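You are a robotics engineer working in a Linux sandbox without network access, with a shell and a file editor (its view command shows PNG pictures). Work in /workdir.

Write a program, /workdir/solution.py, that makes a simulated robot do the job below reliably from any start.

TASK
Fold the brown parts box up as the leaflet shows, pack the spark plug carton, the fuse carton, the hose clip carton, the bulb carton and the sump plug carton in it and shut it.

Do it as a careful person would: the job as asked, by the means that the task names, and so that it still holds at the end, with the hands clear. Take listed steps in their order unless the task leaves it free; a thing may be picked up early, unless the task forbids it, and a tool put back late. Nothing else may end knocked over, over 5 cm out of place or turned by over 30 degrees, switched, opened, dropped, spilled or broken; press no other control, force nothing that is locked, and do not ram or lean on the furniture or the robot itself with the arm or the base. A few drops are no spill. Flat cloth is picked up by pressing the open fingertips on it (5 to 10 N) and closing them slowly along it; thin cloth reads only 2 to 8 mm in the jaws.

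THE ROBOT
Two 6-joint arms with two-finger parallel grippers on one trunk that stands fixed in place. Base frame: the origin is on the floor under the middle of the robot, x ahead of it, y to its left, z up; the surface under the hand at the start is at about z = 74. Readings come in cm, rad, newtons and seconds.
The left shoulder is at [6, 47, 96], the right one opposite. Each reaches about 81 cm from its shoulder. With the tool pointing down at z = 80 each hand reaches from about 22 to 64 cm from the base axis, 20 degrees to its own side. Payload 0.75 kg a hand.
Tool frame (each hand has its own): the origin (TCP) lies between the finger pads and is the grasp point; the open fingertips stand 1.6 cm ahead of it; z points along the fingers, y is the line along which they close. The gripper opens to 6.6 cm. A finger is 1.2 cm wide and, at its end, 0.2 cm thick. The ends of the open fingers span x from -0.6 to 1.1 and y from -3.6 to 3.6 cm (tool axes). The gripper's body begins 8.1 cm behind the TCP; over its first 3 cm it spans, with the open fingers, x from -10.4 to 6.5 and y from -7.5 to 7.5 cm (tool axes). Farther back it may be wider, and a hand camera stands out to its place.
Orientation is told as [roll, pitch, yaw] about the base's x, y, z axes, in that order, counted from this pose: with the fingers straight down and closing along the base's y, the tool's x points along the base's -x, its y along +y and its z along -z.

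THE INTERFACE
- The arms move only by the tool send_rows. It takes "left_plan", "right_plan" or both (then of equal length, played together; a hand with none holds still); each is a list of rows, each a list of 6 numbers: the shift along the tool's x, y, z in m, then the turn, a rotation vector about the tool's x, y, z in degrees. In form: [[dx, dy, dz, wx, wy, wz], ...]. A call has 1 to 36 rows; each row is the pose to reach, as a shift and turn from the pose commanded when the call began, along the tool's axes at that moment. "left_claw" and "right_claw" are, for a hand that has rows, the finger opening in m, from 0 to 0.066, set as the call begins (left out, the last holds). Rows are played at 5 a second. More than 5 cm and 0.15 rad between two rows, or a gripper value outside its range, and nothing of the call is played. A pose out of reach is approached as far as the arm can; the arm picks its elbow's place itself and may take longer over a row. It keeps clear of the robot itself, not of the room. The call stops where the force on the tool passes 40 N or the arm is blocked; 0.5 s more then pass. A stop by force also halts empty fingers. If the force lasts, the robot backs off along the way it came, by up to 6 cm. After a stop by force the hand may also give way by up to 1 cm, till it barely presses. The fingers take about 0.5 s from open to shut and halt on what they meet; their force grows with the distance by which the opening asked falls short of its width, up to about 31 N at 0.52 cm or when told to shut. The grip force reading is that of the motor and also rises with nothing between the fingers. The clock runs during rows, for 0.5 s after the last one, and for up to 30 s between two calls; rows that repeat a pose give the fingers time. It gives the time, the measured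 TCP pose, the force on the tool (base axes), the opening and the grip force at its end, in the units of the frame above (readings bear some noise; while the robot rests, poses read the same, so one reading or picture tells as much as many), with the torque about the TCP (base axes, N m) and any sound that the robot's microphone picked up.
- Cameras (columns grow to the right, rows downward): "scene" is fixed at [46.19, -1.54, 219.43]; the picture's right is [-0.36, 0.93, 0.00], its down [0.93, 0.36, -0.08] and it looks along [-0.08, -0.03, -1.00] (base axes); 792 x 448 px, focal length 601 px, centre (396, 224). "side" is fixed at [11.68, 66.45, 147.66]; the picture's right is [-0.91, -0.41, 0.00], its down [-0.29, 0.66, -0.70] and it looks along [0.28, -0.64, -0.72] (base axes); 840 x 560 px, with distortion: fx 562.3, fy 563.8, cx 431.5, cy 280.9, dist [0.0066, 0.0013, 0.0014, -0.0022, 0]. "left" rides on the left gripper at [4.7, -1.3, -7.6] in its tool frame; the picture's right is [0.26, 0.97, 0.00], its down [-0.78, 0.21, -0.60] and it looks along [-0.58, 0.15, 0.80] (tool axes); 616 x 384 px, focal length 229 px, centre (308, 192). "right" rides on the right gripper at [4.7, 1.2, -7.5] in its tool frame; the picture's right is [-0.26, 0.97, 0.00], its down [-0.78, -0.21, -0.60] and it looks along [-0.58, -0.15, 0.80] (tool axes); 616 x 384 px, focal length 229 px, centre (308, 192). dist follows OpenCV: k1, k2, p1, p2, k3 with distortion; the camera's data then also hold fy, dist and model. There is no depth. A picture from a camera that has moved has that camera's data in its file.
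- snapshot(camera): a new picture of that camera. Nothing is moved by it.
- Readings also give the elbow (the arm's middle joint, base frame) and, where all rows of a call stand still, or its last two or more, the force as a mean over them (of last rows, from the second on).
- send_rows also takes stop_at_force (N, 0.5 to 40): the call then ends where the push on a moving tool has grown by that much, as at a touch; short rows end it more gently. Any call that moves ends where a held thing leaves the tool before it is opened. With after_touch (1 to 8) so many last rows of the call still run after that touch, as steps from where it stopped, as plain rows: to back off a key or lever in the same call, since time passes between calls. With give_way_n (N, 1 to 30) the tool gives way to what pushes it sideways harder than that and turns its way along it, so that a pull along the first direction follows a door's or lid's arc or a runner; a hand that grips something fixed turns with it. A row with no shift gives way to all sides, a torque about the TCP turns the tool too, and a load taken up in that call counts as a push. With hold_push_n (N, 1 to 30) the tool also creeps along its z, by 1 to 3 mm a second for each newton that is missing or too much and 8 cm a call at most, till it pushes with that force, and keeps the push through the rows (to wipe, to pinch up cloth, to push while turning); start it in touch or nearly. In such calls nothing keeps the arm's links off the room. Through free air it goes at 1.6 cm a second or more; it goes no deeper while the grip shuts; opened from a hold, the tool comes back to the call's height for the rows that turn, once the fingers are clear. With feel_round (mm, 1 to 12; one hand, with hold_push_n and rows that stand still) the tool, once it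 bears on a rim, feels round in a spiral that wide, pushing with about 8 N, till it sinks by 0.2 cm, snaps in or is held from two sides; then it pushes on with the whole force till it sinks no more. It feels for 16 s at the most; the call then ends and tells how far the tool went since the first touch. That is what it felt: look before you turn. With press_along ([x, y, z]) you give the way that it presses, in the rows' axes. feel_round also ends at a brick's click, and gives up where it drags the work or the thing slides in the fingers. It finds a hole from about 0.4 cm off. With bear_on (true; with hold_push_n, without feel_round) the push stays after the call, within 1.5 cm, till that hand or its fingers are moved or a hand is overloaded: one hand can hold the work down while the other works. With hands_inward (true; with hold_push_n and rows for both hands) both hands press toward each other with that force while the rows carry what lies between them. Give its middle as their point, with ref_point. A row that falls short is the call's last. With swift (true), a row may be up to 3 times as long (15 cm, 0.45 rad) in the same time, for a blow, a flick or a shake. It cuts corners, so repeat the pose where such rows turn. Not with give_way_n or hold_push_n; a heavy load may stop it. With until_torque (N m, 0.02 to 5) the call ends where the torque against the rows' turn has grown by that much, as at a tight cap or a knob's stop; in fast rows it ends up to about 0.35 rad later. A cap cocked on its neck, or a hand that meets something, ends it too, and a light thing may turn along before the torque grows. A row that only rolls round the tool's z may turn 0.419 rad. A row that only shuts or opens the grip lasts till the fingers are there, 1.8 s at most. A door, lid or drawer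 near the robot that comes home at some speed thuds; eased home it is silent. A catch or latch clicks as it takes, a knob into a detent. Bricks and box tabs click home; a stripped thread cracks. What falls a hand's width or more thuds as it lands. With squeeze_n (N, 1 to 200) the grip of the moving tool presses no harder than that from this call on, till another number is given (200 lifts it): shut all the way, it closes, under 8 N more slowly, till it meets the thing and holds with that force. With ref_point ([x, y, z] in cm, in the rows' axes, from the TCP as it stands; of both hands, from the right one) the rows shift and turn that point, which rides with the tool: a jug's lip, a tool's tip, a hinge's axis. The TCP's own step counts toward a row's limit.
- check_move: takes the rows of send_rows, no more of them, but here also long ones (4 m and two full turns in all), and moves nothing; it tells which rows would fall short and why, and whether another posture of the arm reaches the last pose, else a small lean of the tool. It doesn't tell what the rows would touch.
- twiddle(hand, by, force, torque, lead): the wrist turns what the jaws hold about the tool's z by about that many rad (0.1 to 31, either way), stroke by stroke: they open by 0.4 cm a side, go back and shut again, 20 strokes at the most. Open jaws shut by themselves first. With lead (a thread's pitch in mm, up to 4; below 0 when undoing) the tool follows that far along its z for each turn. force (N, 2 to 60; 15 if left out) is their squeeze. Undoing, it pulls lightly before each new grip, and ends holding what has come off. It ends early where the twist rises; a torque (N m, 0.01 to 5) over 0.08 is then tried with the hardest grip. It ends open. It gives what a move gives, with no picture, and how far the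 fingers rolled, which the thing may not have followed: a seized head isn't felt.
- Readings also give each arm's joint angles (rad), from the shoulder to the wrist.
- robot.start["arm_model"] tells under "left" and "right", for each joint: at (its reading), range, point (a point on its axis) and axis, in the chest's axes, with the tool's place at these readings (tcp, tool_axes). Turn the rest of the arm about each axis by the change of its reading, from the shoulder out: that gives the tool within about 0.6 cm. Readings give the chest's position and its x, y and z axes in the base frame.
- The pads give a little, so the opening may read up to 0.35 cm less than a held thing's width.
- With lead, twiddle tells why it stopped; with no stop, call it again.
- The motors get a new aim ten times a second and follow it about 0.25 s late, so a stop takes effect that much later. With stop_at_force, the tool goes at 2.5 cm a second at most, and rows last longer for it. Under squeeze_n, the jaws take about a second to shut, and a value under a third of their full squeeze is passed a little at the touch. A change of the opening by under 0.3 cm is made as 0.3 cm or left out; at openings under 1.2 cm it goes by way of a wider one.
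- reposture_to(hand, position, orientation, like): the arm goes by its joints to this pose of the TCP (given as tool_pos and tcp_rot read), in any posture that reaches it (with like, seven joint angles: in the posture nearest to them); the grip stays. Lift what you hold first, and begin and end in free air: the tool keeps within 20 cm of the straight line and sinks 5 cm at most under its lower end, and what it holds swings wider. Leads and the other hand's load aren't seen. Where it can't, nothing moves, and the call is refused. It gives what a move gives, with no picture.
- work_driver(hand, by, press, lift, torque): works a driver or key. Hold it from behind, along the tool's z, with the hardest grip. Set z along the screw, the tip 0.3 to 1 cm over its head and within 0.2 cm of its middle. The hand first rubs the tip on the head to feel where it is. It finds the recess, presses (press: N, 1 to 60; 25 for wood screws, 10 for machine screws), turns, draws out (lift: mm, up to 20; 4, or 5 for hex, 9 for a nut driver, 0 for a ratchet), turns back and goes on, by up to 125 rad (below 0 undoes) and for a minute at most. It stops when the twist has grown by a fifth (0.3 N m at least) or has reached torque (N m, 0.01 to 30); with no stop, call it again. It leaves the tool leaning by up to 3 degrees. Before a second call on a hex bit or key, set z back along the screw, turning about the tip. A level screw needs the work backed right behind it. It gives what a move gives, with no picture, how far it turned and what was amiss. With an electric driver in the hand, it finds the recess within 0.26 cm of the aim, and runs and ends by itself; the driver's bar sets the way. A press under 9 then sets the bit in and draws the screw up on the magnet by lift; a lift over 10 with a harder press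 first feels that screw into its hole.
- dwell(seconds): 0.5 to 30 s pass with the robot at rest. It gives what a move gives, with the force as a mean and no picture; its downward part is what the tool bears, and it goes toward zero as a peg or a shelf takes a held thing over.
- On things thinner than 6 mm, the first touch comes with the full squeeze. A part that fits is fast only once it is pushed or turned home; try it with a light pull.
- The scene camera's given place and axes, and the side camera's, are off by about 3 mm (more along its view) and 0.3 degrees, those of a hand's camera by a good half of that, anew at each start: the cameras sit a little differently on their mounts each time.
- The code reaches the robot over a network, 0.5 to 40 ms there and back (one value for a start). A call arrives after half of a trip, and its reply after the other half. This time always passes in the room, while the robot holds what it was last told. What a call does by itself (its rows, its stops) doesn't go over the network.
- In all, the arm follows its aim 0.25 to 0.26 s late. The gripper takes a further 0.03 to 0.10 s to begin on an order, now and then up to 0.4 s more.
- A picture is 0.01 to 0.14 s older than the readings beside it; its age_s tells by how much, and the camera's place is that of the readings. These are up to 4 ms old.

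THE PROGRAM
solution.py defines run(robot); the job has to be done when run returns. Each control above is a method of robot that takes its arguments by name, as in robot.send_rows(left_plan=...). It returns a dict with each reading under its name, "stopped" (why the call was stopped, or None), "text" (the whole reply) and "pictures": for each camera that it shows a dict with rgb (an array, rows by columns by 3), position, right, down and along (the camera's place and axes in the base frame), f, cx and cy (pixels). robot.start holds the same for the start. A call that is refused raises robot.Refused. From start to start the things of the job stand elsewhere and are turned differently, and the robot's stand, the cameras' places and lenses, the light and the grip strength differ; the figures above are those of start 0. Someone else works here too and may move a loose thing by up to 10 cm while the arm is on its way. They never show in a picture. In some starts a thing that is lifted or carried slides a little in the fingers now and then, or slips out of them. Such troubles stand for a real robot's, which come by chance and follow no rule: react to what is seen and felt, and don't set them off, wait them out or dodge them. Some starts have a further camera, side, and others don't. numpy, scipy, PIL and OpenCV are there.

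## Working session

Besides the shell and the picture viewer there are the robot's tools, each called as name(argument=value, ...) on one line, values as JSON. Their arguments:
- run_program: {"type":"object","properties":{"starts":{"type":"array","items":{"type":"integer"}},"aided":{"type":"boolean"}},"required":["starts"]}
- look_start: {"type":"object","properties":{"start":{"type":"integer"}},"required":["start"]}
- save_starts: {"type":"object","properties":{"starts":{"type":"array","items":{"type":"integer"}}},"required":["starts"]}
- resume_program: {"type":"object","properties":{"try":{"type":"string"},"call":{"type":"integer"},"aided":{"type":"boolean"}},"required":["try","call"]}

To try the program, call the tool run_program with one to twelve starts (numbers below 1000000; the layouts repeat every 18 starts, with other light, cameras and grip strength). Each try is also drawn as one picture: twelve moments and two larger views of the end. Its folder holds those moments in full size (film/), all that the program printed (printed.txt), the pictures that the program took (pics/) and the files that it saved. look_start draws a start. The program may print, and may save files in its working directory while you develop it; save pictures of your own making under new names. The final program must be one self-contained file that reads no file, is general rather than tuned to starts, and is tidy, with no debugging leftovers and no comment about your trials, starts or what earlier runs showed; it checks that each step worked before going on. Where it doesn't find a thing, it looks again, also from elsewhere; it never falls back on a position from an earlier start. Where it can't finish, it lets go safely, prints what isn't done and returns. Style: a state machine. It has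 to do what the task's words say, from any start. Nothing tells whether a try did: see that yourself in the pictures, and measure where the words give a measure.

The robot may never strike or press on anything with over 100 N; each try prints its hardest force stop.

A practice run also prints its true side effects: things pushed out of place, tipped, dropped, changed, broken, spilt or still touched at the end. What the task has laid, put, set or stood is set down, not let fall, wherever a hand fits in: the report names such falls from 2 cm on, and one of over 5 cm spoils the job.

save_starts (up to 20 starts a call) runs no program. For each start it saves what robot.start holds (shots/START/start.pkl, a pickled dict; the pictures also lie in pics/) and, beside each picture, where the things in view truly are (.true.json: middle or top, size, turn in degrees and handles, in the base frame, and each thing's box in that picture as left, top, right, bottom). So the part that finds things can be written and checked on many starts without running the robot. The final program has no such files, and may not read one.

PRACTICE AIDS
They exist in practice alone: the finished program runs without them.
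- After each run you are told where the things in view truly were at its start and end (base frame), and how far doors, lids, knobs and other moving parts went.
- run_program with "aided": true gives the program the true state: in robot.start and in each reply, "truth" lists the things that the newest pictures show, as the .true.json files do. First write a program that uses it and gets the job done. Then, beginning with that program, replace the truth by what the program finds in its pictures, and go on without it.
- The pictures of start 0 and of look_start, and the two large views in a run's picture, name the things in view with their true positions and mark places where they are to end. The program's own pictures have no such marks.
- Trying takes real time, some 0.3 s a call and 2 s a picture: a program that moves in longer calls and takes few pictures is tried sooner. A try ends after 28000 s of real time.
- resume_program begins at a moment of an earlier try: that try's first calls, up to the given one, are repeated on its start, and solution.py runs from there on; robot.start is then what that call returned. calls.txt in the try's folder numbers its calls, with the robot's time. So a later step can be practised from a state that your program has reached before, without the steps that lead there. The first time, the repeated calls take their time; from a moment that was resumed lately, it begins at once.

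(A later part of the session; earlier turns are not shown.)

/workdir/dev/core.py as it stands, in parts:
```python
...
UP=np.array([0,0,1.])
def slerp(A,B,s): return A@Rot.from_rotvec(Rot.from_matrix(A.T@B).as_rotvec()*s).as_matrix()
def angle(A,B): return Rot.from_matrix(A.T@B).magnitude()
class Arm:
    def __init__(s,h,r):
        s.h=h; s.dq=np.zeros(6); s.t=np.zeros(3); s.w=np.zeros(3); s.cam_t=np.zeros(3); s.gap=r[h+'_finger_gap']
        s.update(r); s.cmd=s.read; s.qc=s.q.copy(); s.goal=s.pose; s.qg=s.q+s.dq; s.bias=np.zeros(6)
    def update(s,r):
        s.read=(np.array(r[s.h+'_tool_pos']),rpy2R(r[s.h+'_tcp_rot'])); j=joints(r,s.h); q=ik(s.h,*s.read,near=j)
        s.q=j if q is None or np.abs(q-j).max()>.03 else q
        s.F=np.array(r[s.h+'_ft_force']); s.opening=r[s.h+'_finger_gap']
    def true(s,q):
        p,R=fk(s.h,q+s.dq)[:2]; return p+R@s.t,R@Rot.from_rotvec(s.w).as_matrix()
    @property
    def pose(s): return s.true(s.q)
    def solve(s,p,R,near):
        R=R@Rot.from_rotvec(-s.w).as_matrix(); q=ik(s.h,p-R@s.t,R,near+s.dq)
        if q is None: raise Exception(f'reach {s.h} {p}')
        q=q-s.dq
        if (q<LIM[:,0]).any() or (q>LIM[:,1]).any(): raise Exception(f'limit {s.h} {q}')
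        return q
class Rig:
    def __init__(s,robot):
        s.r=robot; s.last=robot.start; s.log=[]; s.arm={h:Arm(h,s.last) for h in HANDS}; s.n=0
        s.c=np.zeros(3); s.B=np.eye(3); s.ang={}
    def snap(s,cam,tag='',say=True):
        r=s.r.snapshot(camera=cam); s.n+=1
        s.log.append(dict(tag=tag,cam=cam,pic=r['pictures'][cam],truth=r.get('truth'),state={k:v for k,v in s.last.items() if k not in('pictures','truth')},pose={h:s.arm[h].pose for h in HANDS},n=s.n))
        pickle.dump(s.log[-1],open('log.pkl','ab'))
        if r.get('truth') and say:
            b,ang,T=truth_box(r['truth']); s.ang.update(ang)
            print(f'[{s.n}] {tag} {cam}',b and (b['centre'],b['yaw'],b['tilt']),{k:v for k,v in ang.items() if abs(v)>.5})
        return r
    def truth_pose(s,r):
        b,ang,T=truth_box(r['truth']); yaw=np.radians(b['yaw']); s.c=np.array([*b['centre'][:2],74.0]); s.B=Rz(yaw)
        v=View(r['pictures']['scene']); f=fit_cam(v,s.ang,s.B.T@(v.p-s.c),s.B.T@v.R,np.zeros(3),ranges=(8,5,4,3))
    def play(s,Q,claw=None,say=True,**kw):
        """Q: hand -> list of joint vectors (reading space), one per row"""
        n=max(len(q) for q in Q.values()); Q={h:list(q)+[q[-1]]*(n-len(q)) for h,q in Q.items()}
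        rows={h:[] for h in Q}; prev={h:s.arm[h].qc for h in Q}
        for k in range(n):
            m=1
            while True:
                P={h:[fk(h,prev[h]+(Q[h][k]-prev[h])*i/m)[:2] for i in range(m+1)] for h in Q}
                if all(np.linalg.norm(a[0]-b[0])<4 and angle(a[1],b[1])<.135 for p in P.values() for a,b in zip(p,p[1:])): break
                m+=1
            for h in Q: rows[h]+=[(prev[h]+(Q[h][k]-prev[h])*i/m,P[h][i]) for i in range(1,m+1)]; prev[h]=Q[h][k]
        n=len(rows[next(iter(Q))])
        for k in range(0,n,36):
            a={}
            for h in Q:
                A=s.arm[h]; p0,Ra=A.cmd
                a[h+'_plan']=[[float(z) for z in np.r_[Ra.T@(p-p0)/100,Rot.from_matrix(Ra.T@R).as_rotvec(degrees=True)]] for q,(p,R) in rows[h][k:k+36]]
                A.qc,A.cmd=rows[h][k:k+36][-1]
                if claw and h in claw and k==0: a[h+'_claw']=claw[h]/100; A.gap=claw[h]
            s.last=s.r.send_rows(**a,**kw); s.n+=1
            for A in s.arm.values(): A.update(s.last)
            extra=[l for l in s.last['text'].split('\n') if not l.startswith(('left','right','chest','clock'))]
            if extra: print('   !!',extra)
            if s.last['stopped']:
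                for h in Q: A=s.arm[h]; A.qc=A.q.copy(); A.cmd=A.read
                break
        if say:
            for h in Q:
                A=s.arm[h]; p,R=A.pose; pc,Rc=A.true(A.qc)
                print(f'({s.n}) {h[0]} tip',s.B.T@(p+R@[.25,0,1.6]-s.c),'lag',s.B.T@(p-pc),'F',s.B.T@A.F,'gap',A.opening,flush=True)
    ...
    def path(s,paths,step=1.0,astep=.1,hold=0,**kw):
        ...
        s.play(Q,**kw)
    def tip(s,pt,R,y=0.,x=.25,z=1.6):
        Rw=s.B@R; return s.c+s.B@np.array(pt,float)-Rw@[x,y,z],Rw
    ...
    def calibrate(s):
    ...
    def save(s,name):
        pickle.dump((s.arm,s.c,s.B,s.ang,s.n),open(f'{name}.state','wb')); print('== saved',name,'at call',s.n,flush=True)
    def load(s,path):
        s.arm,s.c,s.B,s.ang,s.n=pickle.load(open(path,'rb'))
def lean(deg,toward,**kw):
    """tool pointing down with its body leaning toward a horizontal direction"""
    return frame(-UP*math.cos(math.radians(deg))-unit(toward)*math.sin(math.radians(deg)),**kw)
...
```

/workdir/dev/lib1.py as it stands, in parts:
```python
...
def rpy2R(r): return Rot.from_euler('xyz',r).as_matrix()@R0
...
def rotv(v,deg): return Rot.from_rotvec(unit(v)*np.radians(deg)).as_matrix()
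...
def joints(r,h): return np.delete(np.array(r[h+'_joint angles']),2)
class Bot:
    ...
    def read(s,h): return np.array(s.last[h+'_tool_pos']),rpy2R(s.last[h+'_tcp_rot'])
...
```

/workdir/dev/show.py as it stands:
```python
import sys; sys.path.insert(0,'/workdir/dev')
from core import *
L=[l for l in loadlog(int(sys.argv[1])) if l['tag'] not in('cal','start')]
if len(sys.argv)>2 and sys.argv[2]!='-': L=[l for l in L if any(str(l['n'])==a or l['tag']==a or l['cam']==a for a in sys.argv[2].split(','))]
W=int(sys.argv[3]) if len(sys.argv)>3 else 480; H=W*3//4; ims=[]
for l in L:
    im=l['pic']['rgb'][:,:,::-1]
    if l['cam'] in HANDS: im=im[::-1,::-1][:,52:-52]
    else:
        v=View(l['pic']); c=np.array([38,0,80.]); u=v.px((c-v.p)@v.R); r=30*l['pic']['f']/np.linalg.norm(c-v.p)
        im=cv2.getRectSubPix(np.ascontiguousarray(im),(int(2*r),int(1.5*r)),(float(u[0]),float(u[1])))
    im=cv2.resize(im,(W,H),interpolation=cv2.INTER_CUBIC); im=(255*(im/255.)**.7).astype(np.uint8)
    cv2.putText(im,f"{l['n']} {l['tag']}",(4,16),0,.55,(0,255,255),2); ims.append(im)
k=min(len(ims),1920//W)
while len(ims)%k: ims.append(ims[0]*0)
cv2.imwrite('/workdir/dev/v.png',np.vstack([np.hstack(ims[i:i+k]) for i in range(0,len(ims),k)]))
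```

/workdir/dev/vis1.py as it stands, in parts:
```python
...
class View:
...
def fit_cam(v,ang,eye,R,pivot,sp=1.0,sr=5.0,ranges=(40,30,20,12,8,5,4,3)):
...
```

```bash
cd /workdir; cat > dev/t6.py <<'E'
import sys,glob; sys.path.insert(0,'dev')
from core import *
np.set_printoptions(precision=1)
D=pickle.load(open(glob.glob('runs/006*/data.pkl')[0],'rb'))
d=[x for x in D if x['h']=='left']
for i in range(0,66,3):
    a,b,c=d[i:i+3]; s=np.sign(c['cmd']-b['cmd']); eb=(b['cmd']-b['q'])*1e3; ec=(c['cmd']-c['q'])*1e3; ea=(a['cmd']-a['q'])*1e3
    p1,R1=fk('left',(b['cmd']+c['cmd'])/2)[:2]; p2,R2=fk('left',(b['q']+c['q'])/2)[:2]
    print('hyst',s*(ec-eb)/2,'bias',(ec+eb)/2,'dp',(p2-p1)*10,'dr',Rot.from_matrix(R1.T@R2).as_rotvec()*1e3,'q4 %.1f'%a['q'][4])
E
python3 dev/t6.py
```

```text
hyst [ 4.3 11.9 11.   2.1  0.6  5.5] bias [ -1.6 -13.8   5.3 -18.7   2.3   9.2] dp [-0.7 -4.1 -6.2] dr [-9.3 16.7 10.6] q4 1.4
hyst [ 2.3 14.   9.9  7.2  4.   6.3] bias [  2.  -10.7   2.6 -16.9  -6.3   7. ] dp [-1.  -0.6 -5.2] dr [-13.4   6.5 -10.2] q4 0.6
hyst [ 3.6  9.9  6.9 -5.8  5.  -5. ] bias [-0.7 -8.3 -1.8 -1.7 13.3 -9.3] dp [-1.4 -2.9 -3.2] dr [  6.5  13.3 -14.2] q4 -0.4
hyst [ 3.3 13.8  9.   2.3  1.5  3.2] bias [  1.1  -9.7   2.3 -12.2   0.1   3.6] dp [-1.  -0.7 -5.8] dr [ 9.8 10.5  1.7] q4 1.1
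hyst [ 5.3 18.4  2.5 -0.2 -1.3  2.2] bias [ -0.2 -17.6  -7.5 -22.9  -2.2   5.8] dp [ -3.4  -4.3 -14.2] dr [-26.9  16.6 -10.5] q4 0.9
hyst [ 4.3 20.1 -9.9  1.3 10.1 -2.2] bias [ -0.6 -16.2   9.  -21.8  -5.1   6.8] dp [-1.9 -3.4 -9.4] dr [ 14.3 -20.    4.7] q4 1.3
hyst [ 7.  11.1 11.3  1.9 -1.   4.1] bias [  1.9 -14.1  -5.7 -19.8  -0.7  13.1] dp [-1.2 -3.7 -6.2] dr [25.6 10.5  4.5] q4 1.4
hyst [ 2.5 16.8 14.1  3.   8.4  3.3] bias [ -1.4 -13.7   0.6 -20.5   0.2   6.9] dp [-2.5 -3.5 -9.7] dr [13.2 19.9  6.1] q4 1.2
hyst [ 5.3 16.8 10.8  3.3  5.7  3. ] bias [  0.2 -16.3  -6.3 -21.8   1.1   6.5] dp [ -2.4  -4.7 -11.5] dr [29.5 -8.5  7.5] q4 1.4
hyst [ 4.2 14.4  5.1  4.6  1.9  4.9] bias [ -1.4 -10.7   4.4  -9.5 -16.2  -3.6] dp [-1.3 -3.5 -4.4] dr [ -2.4  21.1 -13. ] q4 0.4
hyst [ 3.2 14.3  6.5  5.5  2.4  2.3] bias [ -2.8 -16.3  -1.8 -33.1 -11.4  18.4] dp [ -3.4  -5.  -11.6] dr [ 28.8   4.  -13.4] q4 0.4
hyst [ 4.1 15.7  9.9  2.5  0.8  3.2] bias [ -1.3 -14.7   1.9 -13.9  -5.    1.9] dp [-2.8 -2.8 -8.2] dr [10.6 18.9 -3.9] q4 1.1
hyst [ 8.  11.   7.9  1.  -0.4  0.6] bias [ -2.8  -7.5 -14.4 -36.4  -4.2  21.8] dp [-2.9 -5.6 -7.4] dr [ -4.4  22.  -15. ] q4 0.5
hyst [ 5.2 15.5  8.7  4.3  3.   6.3] bias [ -3.6 -17.7   3.4 -17.   -6.1   3.2] dp [-2.2 -4.2 -9.9] dr [ 19.1  -8.8 -11.6] q4 0.6
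hyst [5.1 9.5 5.5 5.2 2.5 6.4] bias [ -3.1 -20.    0.4 -16.9  -8.8   2.2] dp [-1.2 -4.7 -8.4] dr [  2.8  22.7 -18.2] q4 0.9
hyst [ 2.8 11.9 11.6  2.4 -1.9  2.5] bias [  0.8  -6.7   6.7 -13.2  -7.1   6.3] dp [-1.3 -1.2 -2.2] dr [ 3.4 14.   0.7] q4 1.2
hyst [ 3.5 18.1  6.7  2.6  2.5  5.9] bias [  0.7 -18.9   0.  -22.8  -0.8   3.4] dp [ -2.4  -3.1 -13.5] dr [-1.6 29.9  0.1] q4 1.1
hyst [ 3.9 14.7  4.4  2.2  4.8  6.3] bias [ 1.4 -8.  -7.9 -9.9 -1.  10.7] dp [-2.2 -1.2 -3.9] dr [16.7 -0.6  0.3] q4 1.5
hyst [ 5.2 12.2 10.  13.5  4.4 12.8] bias [  0.6 -14.3 -12.7 -41.8   6.9  27.2] dp [ -3.4  -3.6 -14.4] dr [29.4  9.3 -8.3] q4 0.4
hyst [ 5.1 14.4 12.2  4.9  7.3 -0.1] bias [  0.8  -6.6  -3.6 -17.   -1.4   4.8] dp [-2.9 -2.  -5.1] dr [ 0.5 20.2  0.1] q4 1.2
hyst [ 5.  10.9 12.9 15.3  1.4 15.5] bias [ -1.1  -6.4  -2.6 -18.   17.2   1.1] dp [-1.9 -3.5 -6.3] dr [ 18.3 -16.3  -9.6] q4 0.5
hyst [ 4.1  9.7 -0.6  0.7  5.9  4.1] bias [ -0.5 -16.7  14.9  -9.7 -12.7   3. ] dp [-1.9 -1.3 -5.1] dr [-11.6  12.6   4.7] q4 1.7
```

```bash
cd /workdir; cat > dev/t7.py <<'E'
import sys,glob; sys.path.insert(0,'dev')
from core import *
np.set_printoptions(precision=4)
def grav(h,q):
    f=lambda q:(lambda p,R,e,w:(e[2]*1.2+w[2]*.9+(p-R[:,2]*12-R[:,0]*1.0)[2]*.9))(*fk(h,q))/100*9.8
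    return np.array([(f(q+d)-f(q))/1e-5 for d in np.eye(6)*1e-5])
D=pickle.load(open(glob.glob(f'runs/{sys.argv[1]}*/data.pkl')[0],'rb')); S=pickle.load(open('shots/14/start.pkl','rb'))
for h in HANDS:
    d=[x for x in D if x['h']==h]; p0=np.array(S[h+'_tool_pos']); G=np.array([grav(h,x['q']) for x in d]); Q=np.array([x['q'] for x in d]); M=np.array([x['q']-x['before'] for x in d])
    def res(x,show=False):
        T=Rot.from_rotvec(x[3:]).as_matrix(); E=[]
        for k in d:
            p,R=fk(h,k['cmd'])[:2]; E.append(ik(h,p0+x[:3]+T@(p-p0),T@R,k['cmd'])-k['q'])
        E=np.array(E); out=[]
        for j in range(6):
            k=abs(M[:,j])>.008; s=np.sign(M[k,j]); A=np.c_[s,G[k,j],s*abs(G[k,j])]
            c=np.linalg.solve(A.T@A+np.diag([0,.01,3]),A.T@E[k,j]); out.append(E[k,j]-A@c)
            if show: print(h,j,c,'rms %.4f'%out[-1].std())
        return np.concatenate(out)
    x=least_squares(res,np.zeros(6)).x; print(x,S[h+'_tcp_rot']); res(x,1)
E
python3 dev/t7.py 006
```

```text
[ 0.0182 -0.0076  0.879  -0.0176 -0.0099  0.0004] [0.017, 0.014, -0.002]
left 0 [0.0043 0.     0.    ] rms 0.0018
left 1 [0.0013 0.0017 0.0011] rms 0.0032
left 2 [ 0.0161  0.0017 -0.0018] rms 0.0059
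left 3 [ 0.0029  0.0095 -0.0002] rms 0.0063
left 4 [ 0.0031  0.0035 -0.0011] rms 0.0042
left 5 [ 0.0039 -0.0004  0.0001] rms 0.0068
[-0.012   0.0092  0.7574  0.018  -0.0117  0.0001] [-0.016, 0.014, 0.003]
right 0 [0.0048 0.     0.    ] rms 0.0019
right 1 [0.0023 0.002  0.001 ] rms 0.0031
right 2 [0.0045 0.0014 0.0003] rms 0.0057
right 3 [0.0024 0.01   0.0019] rms 0.0055
right 4 [0.0016 0.0035 0.0021] rms 0.0041
right 5 [ 0.0021  0.0324 -0.0005] rms 0.0069
```

```bash
cd /workdir; python3 - <<'E'
s=open('dev/core.py').read()
a=s.index("class Arm:"); b=s.index("class Rig:")
s=s[:a]+'''def jac(h,q,off=(.25,0,1.6)):
    g=-1 if h=='left' else 1
    p,R,e,w=fk(h,q); p=p+R@off; R1=Rz(g*q[0]); R3=R1@Ry(q[1]+q[2]); R4=R3@Rz(g*q[3])
    ax=np.array([g*UP,R1[:,1],R1[:,1],g*R3[:,2],R4[:,1],g*R[:,2]]); at=np.array([SH[h],SH[h],e,w,w,w])
    return np.cross(ax,p-at).T/100,ax,at
def weight(h,q):
    p,R,e,w=fk(h,q); _,ax,at=jac(h,q); G=np.zeros(6)
    for m,c,n in ((1.2,e,2),(.9,w,3),(.9,p-R[:,2]*12-R[:,0],6)): G[:n]+=m*.098*np.cross(ax[:n],c-at[:n])[:,2]
    return G
SAG=np.array([0,.00185,.0015,.01,.0035,.0]); HY0=np.array([.0045,.002,.007,.003,.0025,.003]); HY1=np.array([0,.001,0,0,0,0])
KP=np.array([43,265,227,30,80,20.])
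class Arm:
    def __init__(s,h,r):
        s.h=h; s.dq=np.zeros(6); s.t=np.zeros(3); s.w=np.zeros(3); s.gap=r[h+'_finger_gap']
        s.update(r); s.cmd=s.read; s.qc=s.q.copy(); s.qd=s.q.copy(); s.goal=s.pose; s.bias=np.zeros(6); s.dir=np.zeros(6); s.push=np.zeros(3)
    def update(s,r):
        s.read=(np.array(r[s.h+'_tool_pos']),rpy2R(r[s.h+'_tcp_rot'])); j=joints(r,s.h); q=ik(s.h,*s.read,near=j)
        s.q=j if q is None or np.abs(q-j).max()>.004 else (q+j)/2
        s.F=np.array(r[s.h+'_ft_force']); s.opening=r[s.h+'_finger_gap']
    def lag(s,q,d):
        G=weight(s.h,q); return SAG*G+d*(HY0+HY1*abs(G))
    def aim(s,q,push):
        s.dir=np.clip(s.dir+(q-s.qd)/.002,-1,1); s.qd=q
        return q+s.lag(q,s.dir)+s.bias+jac(s.h,q)[0].T@push/KP
    def true(s,q):
        p,R=fk(s.h,q+s.dq)[:2]; return p+R@s.t,R@Rot.from_rotvec(s.w).as_matrix()
    @property
    def pose(s): return s.true(s.q)
    def solve(s,p,R,near):
        R=R@Rot.from_rotvec(-s.w).as_matrix(); q=ik(s.h,p-R@s.t,R,near+s.dq)
        if q is None: raise Exception(f'reach {s.h} {p}')
        q=q-s.dq
        if (q<LIM[:,0]).any() or (q>LIM[:,1]).any(): raise Exception(f'limit {s.h} {q}')
        return q
'''+s[b:]
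a=s.index("    def play("); b=s.index("    def tip(")
s=s[:a]+'''    def sync(s):
        for h in HANDS:
            A=s.arm[h]; p=[27,42 if h=='left' else -42,104.]
            s.last=s.r.reposture_to(hand=h,position=p,orientation=[0,0,0]); s.n+=1
            A.update(s.last); A.cmd=(np.array(p),R0); A.qc=ik(h,*A.cmd,A.q); A.qd=A.q.copy(); A.goal=A.pose; print(A.read[0],A.qc-A.q)
    def play(s,Q,claw=None,say=True,push=None,learn=False,**kw):
        """Q: hand -> list of wanted joint vectors (reading space), one per row"""
        n=max(len(q) for q in Q.values()); Q={h:list(q)+[q[-1]]*(n-len(q)) for h,q in Q.items()}
        rows={h:[] for h in Q}; prev={h:s.arm[h].qc for h in Q}; q0={h:s.arm[h].q for h in Q}
        for h in Q:
            A=s.arm[h]; f=s.B@np.array(push[h],float) if push and h in push else A.push
            Q[h]=[A.aim(q,A.push+(f-A.push)*min(1,(k+1)/min(n,3))) for k,q in enumerate(Q[h])]; A.push=f
        for k in range(n):
            m=1
            while True:
                P={h:[fk(h,prev[h]+(Q[h][k]-prev[h])*i/m)[:2] for i in range(m+1)] for h in Q}
                if all(np.linalg.norm(a[0]-b[0])<4.5 and angle(a[1],b[1])<.145 for p in P.values() for a,b in zip(p,p[1:])): break
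                m+=1
            for h in Q: rows[h]+=[(prev[h]+(Q[h][k]-prev[h])*i/m,P[h][i]) for i in range(1,m+1)]; prev[h]=Q[h][k]
        n=len(rows[next(iter(Q))])
        for k in range(0,n,36):
            a={}
            for h in Q:
                A=s.arm[h]; p0,Ra=A.cmd
                a[h+'_plan']=[[float(z) for z in np.r_[Ra.T@(p-p0)/100,Rot.from_matrix(Ra.T@R).as_rotvec(degrees=True)]] for q,(p,R) in rows[h][k:k+36]]
                A.qc,A.cmd=rows[h][k:k+36][-1]
                if claw and h in claw and k==0: a[h+'_claw']=claw[h]/100; A.gap=claw[h]
            s.last=s.r.send_rows(**a,**kw); s.n+=1
            for A in s.arm.values(): A.update(s.last)
            extra=[l for l in s.last['text'].split('\\n') if not l.startswith(('left','right','chest','clock'))]
            if extra: print('   !!',extra)
            if s.last['stopped']:
                for h in Q: A=s.arm[h]; A.qd=A.q.copy(); A.qc=A.q+A.lag(A.q,0); A.cmd=fk(h,A.qc)[:2]
                break
        for h in Q:
            A=s.arm[h]; p,R=A.pose; pc,Rc=A.true(A.qd)
            pickle.dump(dict(n=s.n,h=h,qc=A.qc,qd=A.qd,q=A.q,q0=q0[h],dir=A.dir,F=A.F,M=s.last[h+'_moment'],push=A.push),open('data.pkl','ab'))
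            if learn:
                m=(abs(A.q-q0[h])>.004)&(abs(A.dir)>.9); A.bias[m]+=.8*(A.qd-A.q)[m]
            if say: print(f'({s.n}) {h[0]} tip',s.B.T@(p+R@[.25,0,1.6]-s.c),'off',s.B.T@(p+R[:,2]*1.6-pc-Rc[:,2]*1.6),'F',s.B.T@A.F,'gap',A.opening,flush=True)
    def jgo(s,goals,hold=1,**kw):
        Q={}; n=1
        for h,(p,R) in goals.items():
            A=s.arm[h]; Q[h]=A.solve(p,R,A.qd); A.goal=(p,R); P=[fk(h,A.qd+(Q[h]-A.qd)*i/8)[:2] for i in range(9)]
            n=max([n]+[math.ceil(8*max(np.linalg.norm(a[0]-b[0])/3.5,angle(a[1],b[1])/.125)) for a,b in zip(P,P[1:])])
        s.play({h:[s.arm[h].qd+(q-s.arm[h].qd)*min(1,i/n) for i in range(1,n+1+hold)] for h,q in Q.items()},**kw)
    def settle(s,hs,tol=.12,tries=3,**kw):
        for k in range(tries):
            bad=[h for h in hs if np.linalg.norm(s.arm[h].pose[0]-s.arm[h].goal[0])>tol]
            if not bad: return
            Q={}
            for h in bad:
                A=s.arm[h]; e=A.qd-A.q; same=e*A.dir>0; A.bias[same]+=e[same]; flip=~same&(abs(e)>.0012); A.bias[flip]+=e[flip]*.7; A.dir[flip]=np.sign(e[flip]); Q[h]=[A.qd]*2
            s.play(Q,**kw)
    def path(s,paths,step=1.0,astep=.1,hold=0,**kw):
        Q={}
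        for h,P in paths.items():
            A=s.arm[h]; q=A.qd; Q[h]=[]; a=A.goal
            for b in P:
                m=max(1,math.ceil(np.linalg.norm(b[0]-a[0])/step),math.ceil(angle(a[1],b[1])/astep))
                for i in range(1,m+1):
                    q=A.solve(a[0]+(b[0]-a[0])*i/m,slerp(a[1],b[1],i/m),q); Q[h].append(q)
                a=b
            A.goal=a; Q[h]+=Q[h][-1:]*hold
        s.play(Q,**kw)
'''+s[b:]
s=s.replace("        v=View(r['pictures']['scene']); f=fit_cam(v,s.ang,s.B.T@(v.p-s.c),s.B.T@v.R,np.zeros(3),ranges=(8,5,4,3))\n","""        if 'brown parts box lid flap' in T and 'brown parts box inner wall' in T and max(map(abs,ang.values()))<1:
            d=np.array(T['brown parts box lid flap']['centre'])-T['brown parts box inner wall']['centre']; s.B=Rz(math.atan2(d[1],d[0])-np.pi/2)
""")
open('dev/core.py','w').write(s)
E
cat > solution.py <<'E'
import sys; sys.path.insert(0,'/workdir/dev')
from core import *
def run(robot):
    sys.stdout=open('out.txt','w',buffering=1)
    g=Rig(robot); g.sync(); g.truth_pose(g.snap('scene','start')); g.calibrate(); g.save('cal')
    F,K='left','right'
    RK=lean(30,[0.,1,0],x=[0,0,-1])
    g.jgo({K:g.tip([-3,4,8],RK)},claw={K:0})
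    g.path({K:[g.tip([-3,4,1.5],RK)]},hold=1,learn=True)
    g.path({K:[g.tip([-3,4,.6],RK)]},hold=1,step=.3)
    for f in (4,8,12): g.path({K:[g.tip([-3,4,.6],RK)]},hold=2,push={K:[0,0,-f]})
    RF=rotv([0,1,0],8)@lean(10,[0,-1,0],x=[0,-1,0]); s=np.sign(RF[0,1])
    g.jgo({F:g.tip([16.5,-3,8],RF,s*3.3)})
    g.path({F:[g.tip([16.3,-3,1.2],RF,s*3.3)]},hold=1,learn=True); g.settle([F])
    for z in (.6,.3,.1): g.path({F:[g.tip([16.3,-3,z],RF,s*3.3)]},hold=1,step=.3)
    g.snap(F,'down')
    for x in (15.8,15.5): g.path({F:[g.tip([x,-3,.1],RF,s*3.3)]},hold=1,step=.3)
    for f in (2,4): g.path({F:[g.tip([x,-3,.1],RF,s*3.3)]},hold=2,push={F:[-f,0,0]})
    g.snap(F,'in'); g.save('in')
    for a in (10,20,30,45,60):
        r=5.3; c,sn=np.cos(np.radians(a)),np.sin(np.radians(a)); g.path({F:[g.tip([10.17+r*c,-3,.1+r*sn],RF,s*3.3)]},step=.3,hold=1,push={F:[-4*c,0,-4*sn]}); g.snap(F,f'a{a}')
    g.snap('side','up')
    g.path({F:[g.tip([17,-3,5],RF,s*3.3),g.tip([17,-3,10],RF,s*3.3)]},push={F:[0,0,0]}); g.snap(F,'off');g.snap('side','off')
E
```

```text
(no output)
```

run_program(starts=[2], aided=true)

```text
start 2: the program ran to its end; ended at 87 s after 57 calls; force stops 0; side effects: kit box is still touched; picture: runs/007_start2/film.png
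truly, at the start (base frame, cm): brown parts box middle [41.0, 2.0, 74.1], turned 172.0 degrees; spark plug carton middle [27.0, 41.8, 75.1], turned 19.0 degrees; brown parts box inside top [40.9, 1.8, 74.3], turned 172.0 degrees; fuse carton middle [42.8, 44.6, 75.0], turned 35.0 degrees; hose clip carton middle [54.2, 31.7, 75.2], turned 151.0 degrees; bulb carton middle [44.2, -41.0, 75.1], turned -85.0 degrees; sump plug carton middle [33.6, -35.9, 75.1], turned 161.0 degrees; brown parts box back wall middle [39.5, -8.0, 74.1], turned to -0.0 degrees (shut 90.0, open 0.0); brown parts box right back ear middle [26.9, -6.1, 74.1], turned to 0.0 degrees (shut 90.0, open 0.0); brown parts box right side middle [28.3, 3.8, 74.1], turned to 0.0 degrees (shut 90.0, open 0.0); brown parts box lid middle [38.2, -17.5, 74.1], turned to -0.0 degrees (shut 90.0, open 0.0); brown parts box right lid wing middle [26.5, -16.1, 74.1], turned to 0.0 degrees (shut 90.0, open 0.0); brown parts box inner wall middle [43.3, 17.8, 74.1], turned to -0.0 degrees (shut 90.0, open 0.0); brown parts box right front ear middle [29.7, 13.7, 74.1], turned to -0.0 degrees (shut 90.0, open 0.0); brown parts box wall top middle [42.9, 14.9, 74.1], turned to -0.0 degrees (shut 90.0, open 0.0); brown parts box left back ear middle [52.2, -9.8, 74.1], turned to 0.0 degrees (shut 90.0, open 0.0)
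truly, at the end (base frame, cm): brown parts box middle [41.4, 1.9, 74.1], turned 170.0 degrees; spark plug carton middle [27.0, 41.8, 75.1], turned 19.0 degrees; brown parts box inside top [41.4, 1.7, 74.3], turned 170.0 degrees; fuse carton middle [42.8, 44.6, 75.0], turned 35.0 degrees; hose clip carton middle [54.2, 31.7, 75.2], turned 151.0 degrees; bulb carton middle [44.2, -41.0, 75.1], turned -85.0 degrees; sump plug carton middle [33.6, -35.9, 75.1], turned 161.0 degrees; brown parts box back wall middle [39.7, -8.0, 74.1], turned to 0.1 degrees (shut 90.0, open 0.0); brown parts box left side middle [54.0, -0.3, 74.2], turned to 0.0 degrees (shut 90.0, open 0.0); brown parts box left back ear middle [52.3, -10.2, 74.2], turned to 0.0 degrees (shut 90.0, open 0.0); brown parts box right side middle [28.8, 4.1, 74.2], turned to 0.0 degrees (shut 90.0, open 0.0); brown parts box right front ear middle [30.5, 13.9, 74.2], turned to 0.0 degrees (shut 90.0, open 0.0); brown parts box front wall middle [43.1, 11.8, 74.2], turned to 0.0 degrees (shut 90.0, open 0.0); brown parts box lid middle [38.0, -17.5, 74.2], turned to -0.0 degrees (shut 90.0, open 0.0); brown parts box right back ear middle [27.1, -5.8, 74.2], turned to 0.0 degrees (shut 90.0, open 0.0); brown parts box left front ear middle [55.7, 9.5, 74.2], turned to -0.0 degrees (shut 90.0, open 0.0)
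truly, parts that move: brown parts box back wall turns from 90 (shut) to 0 (open) degrees: -0 at the start, -0 to 0.1 on the way, 0.1 at the end; brown parts box right back ear turns from 90 (shut) to 0 (open) degrees: 0 at the start, 0 to 0 on the way, 0 at the end; brown parts box right side turns from 90 (shut) to 0 (open) degrees: 0 at the start, 0 to 4.4 on the way, 0 at the end; brown parts box lid turns from 90 (shut) to 0 (open) degrees: -0 at the start, -0.1 to -0 on the way, -0 at the end; brown parts box right lid wing turns from 90 (shut) to 0 (open) degrees: 0 at the start, 0 to 0 on the way, 0 at the end; brown parts box inner wall turns from 90 (shut) to 0 (open) degrees: -0 at the start, -0 to -0 on the way, -0 at the end; brown parts box right front ear turns from 90 (shut) to 0 (open) degrees: -0 at the start, -0 to -0 on the way, 0 at the end; brown parts box wall top turns from 90 (shut) to 0 (open) degrees: -0 at the start, -0 to -0 on the way, -0 at the end
```

```bash
cd /workdir; cat runs/007*/out.txt; python3 dev/show.py 7 - 384
```

```text
[ 27.07  41.93 103.73] [-0.   -0.01 -0.    0.   -0.   -0.01]
[ 27.06 -41.9  103.71] [-0.   -0.02  0.   -0.   -0.   -0.  ]
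[3] start scene ([41.0, 2.0, 74.1], 172.0, 0) {}
left 5 rms 0.52 [-0.62 -0.05 -0.08  1.42  0.12  0.11] [-0.19 -0.11 -0.14] [ 0.03 -0.02 -0.31] [-0.    0.02 -0.02]
right 5 rms 0.55 [-0.3  -0.06  0.26  0.84 -0.65 -0.36] [ 0.34  0.06 -0.22] [-0.1   0.09 -1.01] [0.01 0.01 0.02]
== saved cal at call 25
(26) r tip [-2.71  4.1   7.94] off [ 0.29  0.1  -0.07] F [1.9 2.2 0.8] gap 0.0
(27) r tip [-2.71  4.03  1.36] off [ 0.29  0.03 -0.14] F [1.59 0.84 0.7 ] gap 0.0
(28) r tip [-2.83  4.06  0.56] off [ 0.17  0.06 -0.04] F [1.76 1.77 1.5 ] gap 0.0
(29) r tip [-2.99  3.93  0.53] off [ 0.01 -0.07 -0.07] F [1.29 0.19 3.1 ] gap 0.0
(30) r tip [-2.93  3.94  0.48] off [ 0.07 -0.06 -0.12] F [1.24 1.19 8.7 ] gap 0.0
(31) r tip [-2.94  3.92  0.5 ] off [ 0.06 -0.08 -0.1 ] F [-0.06  1.1  12.  ] gap 0.0
(32) l tip [13.45 -2.97  8.41] off [ 0.22  0.03 -0.05] F [ 2.06 -2.33  1.2 ] gap 6.6
(33) l tip [13.1  -3.09  1.6 ] off [ 0.06 -0.09 -0.06] F [0.37 0.26 0.6 ] gap 6.6
(34) l tip [12.97 -3.02  1.62] off [-0.06 -0.02 -0.04] F [ 1.62 -2.09  1.2 ] gap 6.6
(35) l tip [12.9  -2.97  1.08] off [-0.13  0.03  0.02] F [ 1.72 -1.37  0.9 ] gap 6.6
(36) l tip [12.9  -2.96  0.81] off [-0.13  0.04  0.05] F [ 2.08 -1.11  0.9 ] gap 6.6
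(37) l tip [12.9  -2.96  0.8 ] off [-0.13  0.04  0.24] F [ 3.48 -3.73  4.  ] gap 6.6
[38] down left ([41.0, 1.9, 74.1], 172.0, 0) {}
(39) l tip [12.89 -2.88  0.8 ] off [0.36 0.12 0.24] F [ 6.61 -5.8  10.7 ] gap 6.6
(40) l tip [12.84 -2.87  0.79] off [0.61 0.13 0.23] F [ 6.74 -5.98  9.4 ] gap 6.6
(41) l tip [12.47 -2.81  0.8 ] off [0.24 0.19 0.25] F [ 6.54 -2.58  6.  ] gap 6.6
(42) l tip [12.11 -2.95  0.79] off [-0.12  0.05  0.24] F [ 9.05 -0.39  5.7 ] gap 6.6
[43] in left ([41.0, 2.0, 74.1], 172.0, 0) {}
== saved in at call 43
(44) l tip [11.75 -3.28  1.19] off [-0.37 -0.28 -0.29] F [ 4.68  1.19 -2.2 ] gap 6.6
[45] a10 left ([41.3, 1.9, 74.1], 170.0, 0) {'side+': 4.4}
(46) l tip [10.32 -3.91  2.54] off [-1.57 -0.91  0.17] F [ 1.16 -0.34 -2.  ] gap 6.6
[47] a20 left ([41.4, 1.9, 74.1], 170.0, 0) {}
(48) l tip [10.26 -3.87  3.16] off [-1.24 -0.87 -0.05] F [-0.03  0.2  -1.7 ] gap 6.6
[49] a30 left ([41.4, 1.9, 74.1], 170.0, 0) {}
(50) l tip [ 9.63 -3.9   4.07] off [-1.03 -0.9  -0.24] F [ 0.56  0.99 -2.2 ] gap 6.6
[51] a45 left ([41.4, 1.9, 74.1], 170.0, 0) {}
(52) l tip [ 8.97 -3.72  4.8 ] off [-0.59 -0.72 -0.35] F [ 0.72 -0.1  -2.6 ] gap 6.6
[53] a60 left ([41.4, 1.9, 74.1], 170.0, 0) {}
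[54] up side ([41.4, 1.9, 74.1], 170.0, 0) {}
(55) l tip [13.75 -3.09 10.41] off [ 0.02 -0.09 -0.05] F [ 0.09 -0.59 -0.9 ] gap 6.6
[56] off left ([41.4, 1.9, 74.1], 170.0, 0) {}
[57] off side ([41.4, 1.9, 74.1], 170.0, 0) {}
```

View /workdir/dev/v.png

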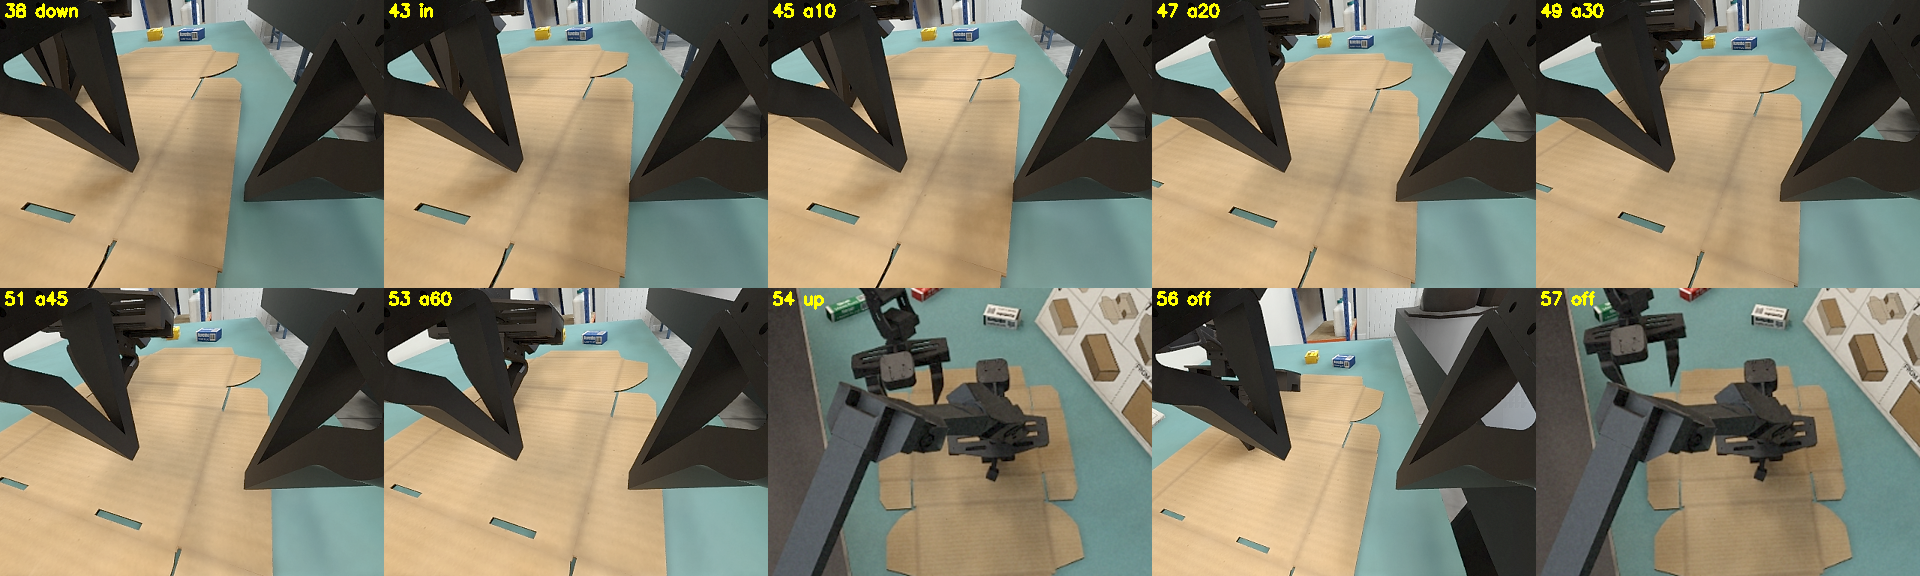

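```bash
cd /workdir; cat > solution.py <<'E'
import sys; sys.path.insert(0,'/workdir/dev')
from core import *
def run(robot):
    sys.stdout=open('out.txt','w',buffering=1)
    g=Rig(robot); g.load('/workdir/runs/007_start2/cal.state')
    F,K='left','right'
    RK=lean(35,[0.,1,0],x=[0,0,-1])
    g.jgo({K:g.tip([-1,1,8],RK)},claw={K:0},say=False)
    g.path({K:[g.tip([-1,1,1.5],RK)]},hold=1,learn=True,say=False)
    g.path({K:[g.tip([-1,1,.6],RK)]},hold=1,step=.3,say=False)
    g.path({K:[g.tip([-1,1,.6],RK)]},hold=2,push={K:[0,0,-15]})
    for tilt,f in ((5,1.5),(15,1.5)):
        RF=rotv([0,1,0],tilt)@lean(15,[0,-1,0],x=[0,-1,0]); s=np.sign(RF[0,1]); y=-.5
        g.jgo({F:g.tip([16.5,y,8],RF,s*3.3)},say=False)
        g.path({F:[g.tip([16.3,y,1.2],RF,s*3.3)]},hold=1,learn=True,say=False); g.settle([F],say=False)
        g.path({F:[g.tip([16.2,y,.5],RF,s*3.3),g.tip([16,y,.35],RF,s*3.3),g.tip([15.5,y,.35],RF,s*3.3)]},hold=2,step=.2)
        g.path({F:[g.tip([15.5,y,.35],RF,s*3.3)]},hold=2,push={F:[-f,0,0]})
        g.snap(F,'in')
        for a in (3,6,9,12,16,20,26,34,45):
            r=5.3; c,sn=np.cos(np.radians(a)),np.sin(np.radians(a)); g.path({F:[g.tip([10.17+r*c,y,.35+r*sn],RF,s*3.3)]},step=.15,push={F:[-f*c,0,-f*sn]}); g.snap(F,f'a{a}')
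            if a>6 and g.ang['side+']<1: break
        g.path({F:[g.tip([17,y,4],RF,s*3.3),g.tip([17,y,8],RF,s*3.3)]},push={F:[0,0,0]},say=False); g.snap(F,'off')
        if g.ang['side+']>1: break
E
```

```text
(no output)
```

resume_program(try="007_start2", call=25, aided=true)

```text
start 2: the program ran to its end; ended at 90 s after 34 calls; force stops 0; side effects: kit box is still touched; picture: runs/008_start2/film.png
truly, at the start (base frame, cm): brown parts box middle [41.0, 2.0, 74.1], turned 172.0 degrees; spark plug carton middle [27.0, 41.8, 75.1], turned 19.0 degrees; brown parts box inside top [40.9, 1.8, 74.3], turned 172.0 degrees; fuse carton middle [42.8, 44.6, 75.0], turned 35.0 degrees; hose clip carton middle [54.2, 31.7, 75.2], turned 151.0 degrees; bulb carton middle [44.2, -41.0, 75.1], turned -85.0 degrees; sump plug carton middle [33.6, -35.9, 75.1], turned 161.0 degrees; brown parts box back wall middle [39.5, -8.0, 74.1], turned to -0.0 degrees (shut 90.0, open 0.0); brown parts box right back ear middle [26.9, -6.1, 74.1], turned to 0.0 degrees (shut 90.0, open 0.0); brown parts box right side middle [28.3, 3.8, 74.1], turned to 0.0 degrees (shut 90.0, open 0.0); brown parts box lid middle [38.2, -17.5, 74.1], turned to -0.0 degrees (shut 90.0, open 0.0); brown parts box right lid wing middle [26.5, -16.1, 74.1], turned to 0.0 degrees (shut 90.0, open 0.0); brown parts box inner wall middle [43.3, 17.8, 74.1], turned to -0.0 degrees (shut 90.0, open 0.0); brown parts box right front ear middle [29.7, 13.7, 74.1], turned to -0.0 degrees (shut 90.0, open 0.0); brown parts box wall top middle [42.9, 14.9, 74.1], turned to -0.0 degrees (shut 90.0, open 0.0); brown parts box left back ear middle [52.2, -9.8, 74.1], turned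 to 0.0 degrees (shut 90.0, open 0.0)
truly, at the end (base frame, cm): brown parts box middle [41.0, 2.0, 74.1], turned 172.0 degrees; spark plug carton middle [27.0, 41.8, 75.1], turned 19.0 degrees; brown parts box inside top [41.0, 1.8, 74.3], turned 172.0 degrees; fuse carton middle [42.8, 44.6, 75.0], turned 35.0 degrees; hose clip carton middle [54.2, 31.7, 75.2], turned 151.0 degrees; bulb carton middle [44.2, -41.0, 75.1], turned -85.0 degrees; sump plug carton middle [33.6, -35.9, 75.1], turned 161.0 degrees; brown parts box back wall middle [39.5, -8.0, 74.1], turned to 0.0 degrees (shut 90.0, open 0.0); brown parts box right side middle [28.3, 3.8, 74.2], turned to 0.7 degrees (shut 90.0, open 0.0); brown parts box front wall middle [42.5, 11.9, 74.2], turned to 0.0 degrees (shut 90.0, open 0.0); brown parts box left side middle [53.7, 0.1, 74.1], turned to 0.0 degrees (shut 90.0, open 0.0); brown parts box right front ear middle [29.8, 13.7, 74.2], turned to -0.0 degrees (shut 90.0, open 0.0); brown parts box wall top middle [42.9, 14.9, 74.2], turned to -0.0 degrees (shut 90.0, open 0.0); brown parts box right back ear middle [26.9, -6.1, 74.2], turned to 0.0 degrees (shut 90.0, open 0.0); brown parts box left back ear middle [52.2, -9.8, 74.2], turned to 0.0 degrees (shut 90.0, open 0.0); brown parts box left front ear middle [55.1, 10.0, 74.2], turned to -0.0 degrees (shut 90.0, open 0.0)
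truly, parts that move: brown parts box back wall turns from 90 (shut) to 0 (open) degrees: -0 at the start, -0 to -0 on the way, 0 at the end; brown parts box right back ear turns from 90 (shut) to 0 (open) degrees: 0 at the start, 0 to 0 on the way, 0 at the end; brown parts box right side turns from 90 (shut) to 0 (open) degrees: 0 at the start, 0 to 4.5 on the way, 0.7 at the end; brown parts box lid turns from 90 (shut) to 0 (open) degrees: -0 at the start, -0 to -0 on the way, -0 at the end; brown parts box right lid wing turns from 90 (shut) to 0 (open) degrees: 0 at the start, 0 to 0 on the way, 0 at the end; brown parts box inner wall turns from 90 (shut) to 0 (open) degrees: -0 at the start, -0 to -0 on the way, -0 at the end; brown parts box right front ear turns from 90 (shut) to 0 (open) degrees: -0 at the start, -0 to -0 on the way, -0 at the end; brown parts box wall top turns from 90 (shut) to 0 (open) degrees: -0 at the start, -0 to -0 on the way, -0 at the end
```

```bash
cd /workdir; cat runs/008*/out.txt
```

```text
(29) r tip [-0.67  0.93  0.49] off [ 0.34 -0.07 -0.11] F [ 1.9   2.91 17.8 ] gap 0.0
(33) l tip [12.7  -0.32  0.65] off [0.49 0.18 0.01] F [ 5.08 -4.31  5.8 ] gap 6.6
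(34) l tip [12.42 -0.34  0.67] off [0.21 0.16 0.03] F [ 3.47 -1.61  2.5 ] gap 6.6
[35] in left ([41.0, 2.0, 74.1], 172.0, 0) {}
(36) l tip [12.1  -0.51  0.75] off [-0.07 -0.01 -0.16] F [ 2.05  1.21 -2.7 ] gap 6.6
[37] a3 left ([41.0, 2.0, 74.1], 172.0, 0) {'side+': 1.0}
(38) l tip [12.08 -0.51  0.92] off [-0.07 -0.01 -0.27] F [ 3.33  0.69 -2.3 ] gap 6.6
[39] a6 left ([41.0, 2.0, 74.1], 172.0, 0) {'side+': 2.6}
(40) l tip [12.03 -0.5   1.1 ] off [-0.09  0.   -0.37] F [ 2.76  0.51 -3.2 ] gap 6.6
[41] a9 left ([41.0, 2.0, 74.1], 172.0, 0) {'side+': 4.5}
(42) l tip [11.32 -0.9   1.61] off [-0.75 -0.4  -0.13] F [-0.33  0.86 -1.3 ] gap 6.6
[43] a12 left ([41.0, 2.0, 74.1], 172.0, 0) {'side+': 0.8}
[45] off left ([41.0, 2.0, 74.1], 172.0, 0) {'side+': 0.8}
(49) l tip [12.4  -0.63  1.24] off [ 0.09 -0.13  0.04] F [ 2.26 -3.71  2.7 ] gap 6.6
(50) l tip [12.26 -0.6   1.26] off [-0.05 -0.1   0.06] F [ 3.94 -1.34  2.5 ] gap 6.6
[51] in left ([41.0, 2.0, 74.1], 172.0, 0) {}
(52) l tip [12.25 -0.64  1.33] off [-0.02 -0.14 -0.15] F [ 1.61  0.74 -2.4 ] gap 6.6
[53] a3 left ([41.0, 2.0, 74.1], 172.0, 0) {'side+': 1.3}
(54) l tip [12.24 -0.63  1.53] off [-0.02 -0.13 -0.23] F [ 2.72  1.41 -3.3 ] gap 6.6
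[55] a6 left ([41.0, 2.0, 74.1], 172.0, 0) {'side+': 3.2}
(56) l tip [11.94 -0.71  2.01] off [-0.27 -0.21 -0.02] F [-0.37  0.45 -0.8 ] gap 6.6
[57] a9 left ([41.0, 2.0, 74.1], 172.0, 0) {'side+': 0.7}
[59] off left ([41.0, 2.0, 74.1], 172.0, 0) {'side+': 0.7}
```

```bash
cd /workdir; sed -i 's/for tilt,f in ((5,1.5),(15,1.5)):/for tilt,f in ((5,5),(15,5),(5,9)):/; s/for a in (3,6,9,12,16,20,26,34,45):/for a in (5,10,15,20,26,34,45,60):/; s/push={K:\[0,0,-15\]}/push={K:[0,0,-20]}/' solution.py; sed -i 's/^        g.snap(F,.in.)$//' solution.py
```

```text
(no output)
```

resume_program(try="007_start2", call=25, aided=true)

```text
start 2: the program ran to its end; ended at 104 s after 42 calls; force stops 0; side effects: kit box is still touched; picture: runs/009_start2/film.png
truly, at the start (base frame, cm): brown parts box middle [41.0, 2.0, 74.1], turned 172.0 degrees; spark plug carton middle [27.0, 41.8, 75.1], turned 19.0 degrees; brown parts box inside top [40.9, 1.8, 74.3], turned 172.0 degrees; fuse carton middle [42.8, 44.6, 75.0], turned 35.0 degrees; hose clip carton middle [54.2, 31.7, 75.2], turned 151.0 degrees; bulb carton middle [44.2, -41.0, 75.1], turned -85.0 degrees; sump plug carton middle [33.6, -35.9, 75.1], turned 161.0 degrees; brown parts box back wall middle [39.5, -8.0, 74.1], turned to -0.0 degrees (shut 90.0, open 0.0); brown parts box right back ear middle [26.9, -6.1, 74.1], turned to 0.0 degrees (shut 90.0, open 0.0); brown parts box right side middle [28.3, 3.8, 74.1], turned to 0.0 degrees (shut 90.0, open 0.0); brown parts box lid middle [38.2, -17.5, 74.1], turned to -0.0 degrees (shut 90.0, open 0.0); brown parts box right lid wing middle [26.5, -16.1, 74.1], turned to 0.0 degrees (shut 90.0, open 0.0); brown parts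 box inner wall middle [43.3, 17.8, 74.1], turned to -0.0 degrees (shut 90.0, open 0.0); brown parts box right front ear middle [29.7, 13.7, 74.1], turned to -0.0 degrees (shut 90.0, open 0.0); brown parts box wall top middle [42.9, 14.9, 74.1], turned to -0.0 degrees (shut 90.0, open 0.0); brown parts box left back ear middle [52.2, -9.8, 74.1], turned to 0.0 degrees (shut 90.0, open 0.0)
truly, at the end (base frame, cm): brown parts box middle [42.0, 1.5, 74.1], turned 170.0 degrees; spark plug carton middle [27.0, 41.8, 75.1], turned 19.0 degrees; brown parts box inside top [42.0, 1.4, 74.3], turned 170.0 degrees; fuse carton middle [42.8, 44.6, 75.0], turned 35.0 degrees; hose clip carton middle [54.2, 31.7, 75.2], turned 151.0 degrees; bulb carton middle [44.2, -41.0, 75.1], turned -85.0 degrees; sump plug carton middle [33.6, -35.9, 75.1], turned 161.0 degrees; brown parts box back wall middle [40.2, -8.4, 74.1], turned to 0.1 degrees (shut 90.0, open 0.0); brown parts box right side middle [29.4, 3.8, 74.2], turned to 0.1 degrees (shut 90.0, open 0.0); brown parts box front wall middle [43.8, 11.4, 74.2], turned to 0.4 degrees (shut 90.0, open 0.0); brown parts box left side middle [54.6, -0.8, 74.2], turned to 0.2 degrees (shut 90.0, open 0.0); brown parts box right front ear middle [31.2, 13.7, 74.2], turned to 0.2 degrees (shut 90.0, open 0.0); brown parts box right back ear middle [27.6, -6.0, 74.2], turned to 0.2 degrees (shut 90.0, open 0.0); brown parts box wall top middle [44.3, 14.4, 74.2], turned to -0.0 degrees (shut 90.0, open 0.0); brown parts box left back ear middle [52.8, -10.6, 74.2], turned to 0.3 degrees (shut 90.0, open 0.0); brown parts box left front ear middle [56.4, 9.1, 74.2], turned to 0.2 degrees (shut 90.0, open 0.0)
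truly, parts that move: brown parts box back wall turns from 90 (shut) to 0 (open) degrees: -0 at the start, -0 to 0.1 on the way, 0.1 at the end; brown parts box right back ear turns from 90 (shut) to 0 (open) degrees: 0 at the start, 0 to 0.2 on the way, 0.2 at the end; brown parts box right side turns from 90 (shut) to 0 (open) degrees: 0 at the start, 0 to 9.4 on the way, 0.1 at the end; brown parts box lid turns from 90 (shut) to 0 (open) degrees: -0 at the start, -0 to -0 on the way, -0 at the end; brown parts box right lid wing turns from 90 (shut) to 0 (open) degrees: 0 at the start, 0 to 0 on the way, 0 at the end; brown parts box inner wall turns from 90 (shut) to 0 (open) degrees: -0 at the start, -0 to -0 on the way, -0 at the end; brown parts box right front ear turns from 90 (shut) to 0 (open) degrees: -0 at the start, -0 to 0.2 on the way, 0.2 at the end; brown parts box wall top turns from 90 (shut) to 0 (open) degrees: -0 at the start, -0 to -0 on the way, -0 at the end
```

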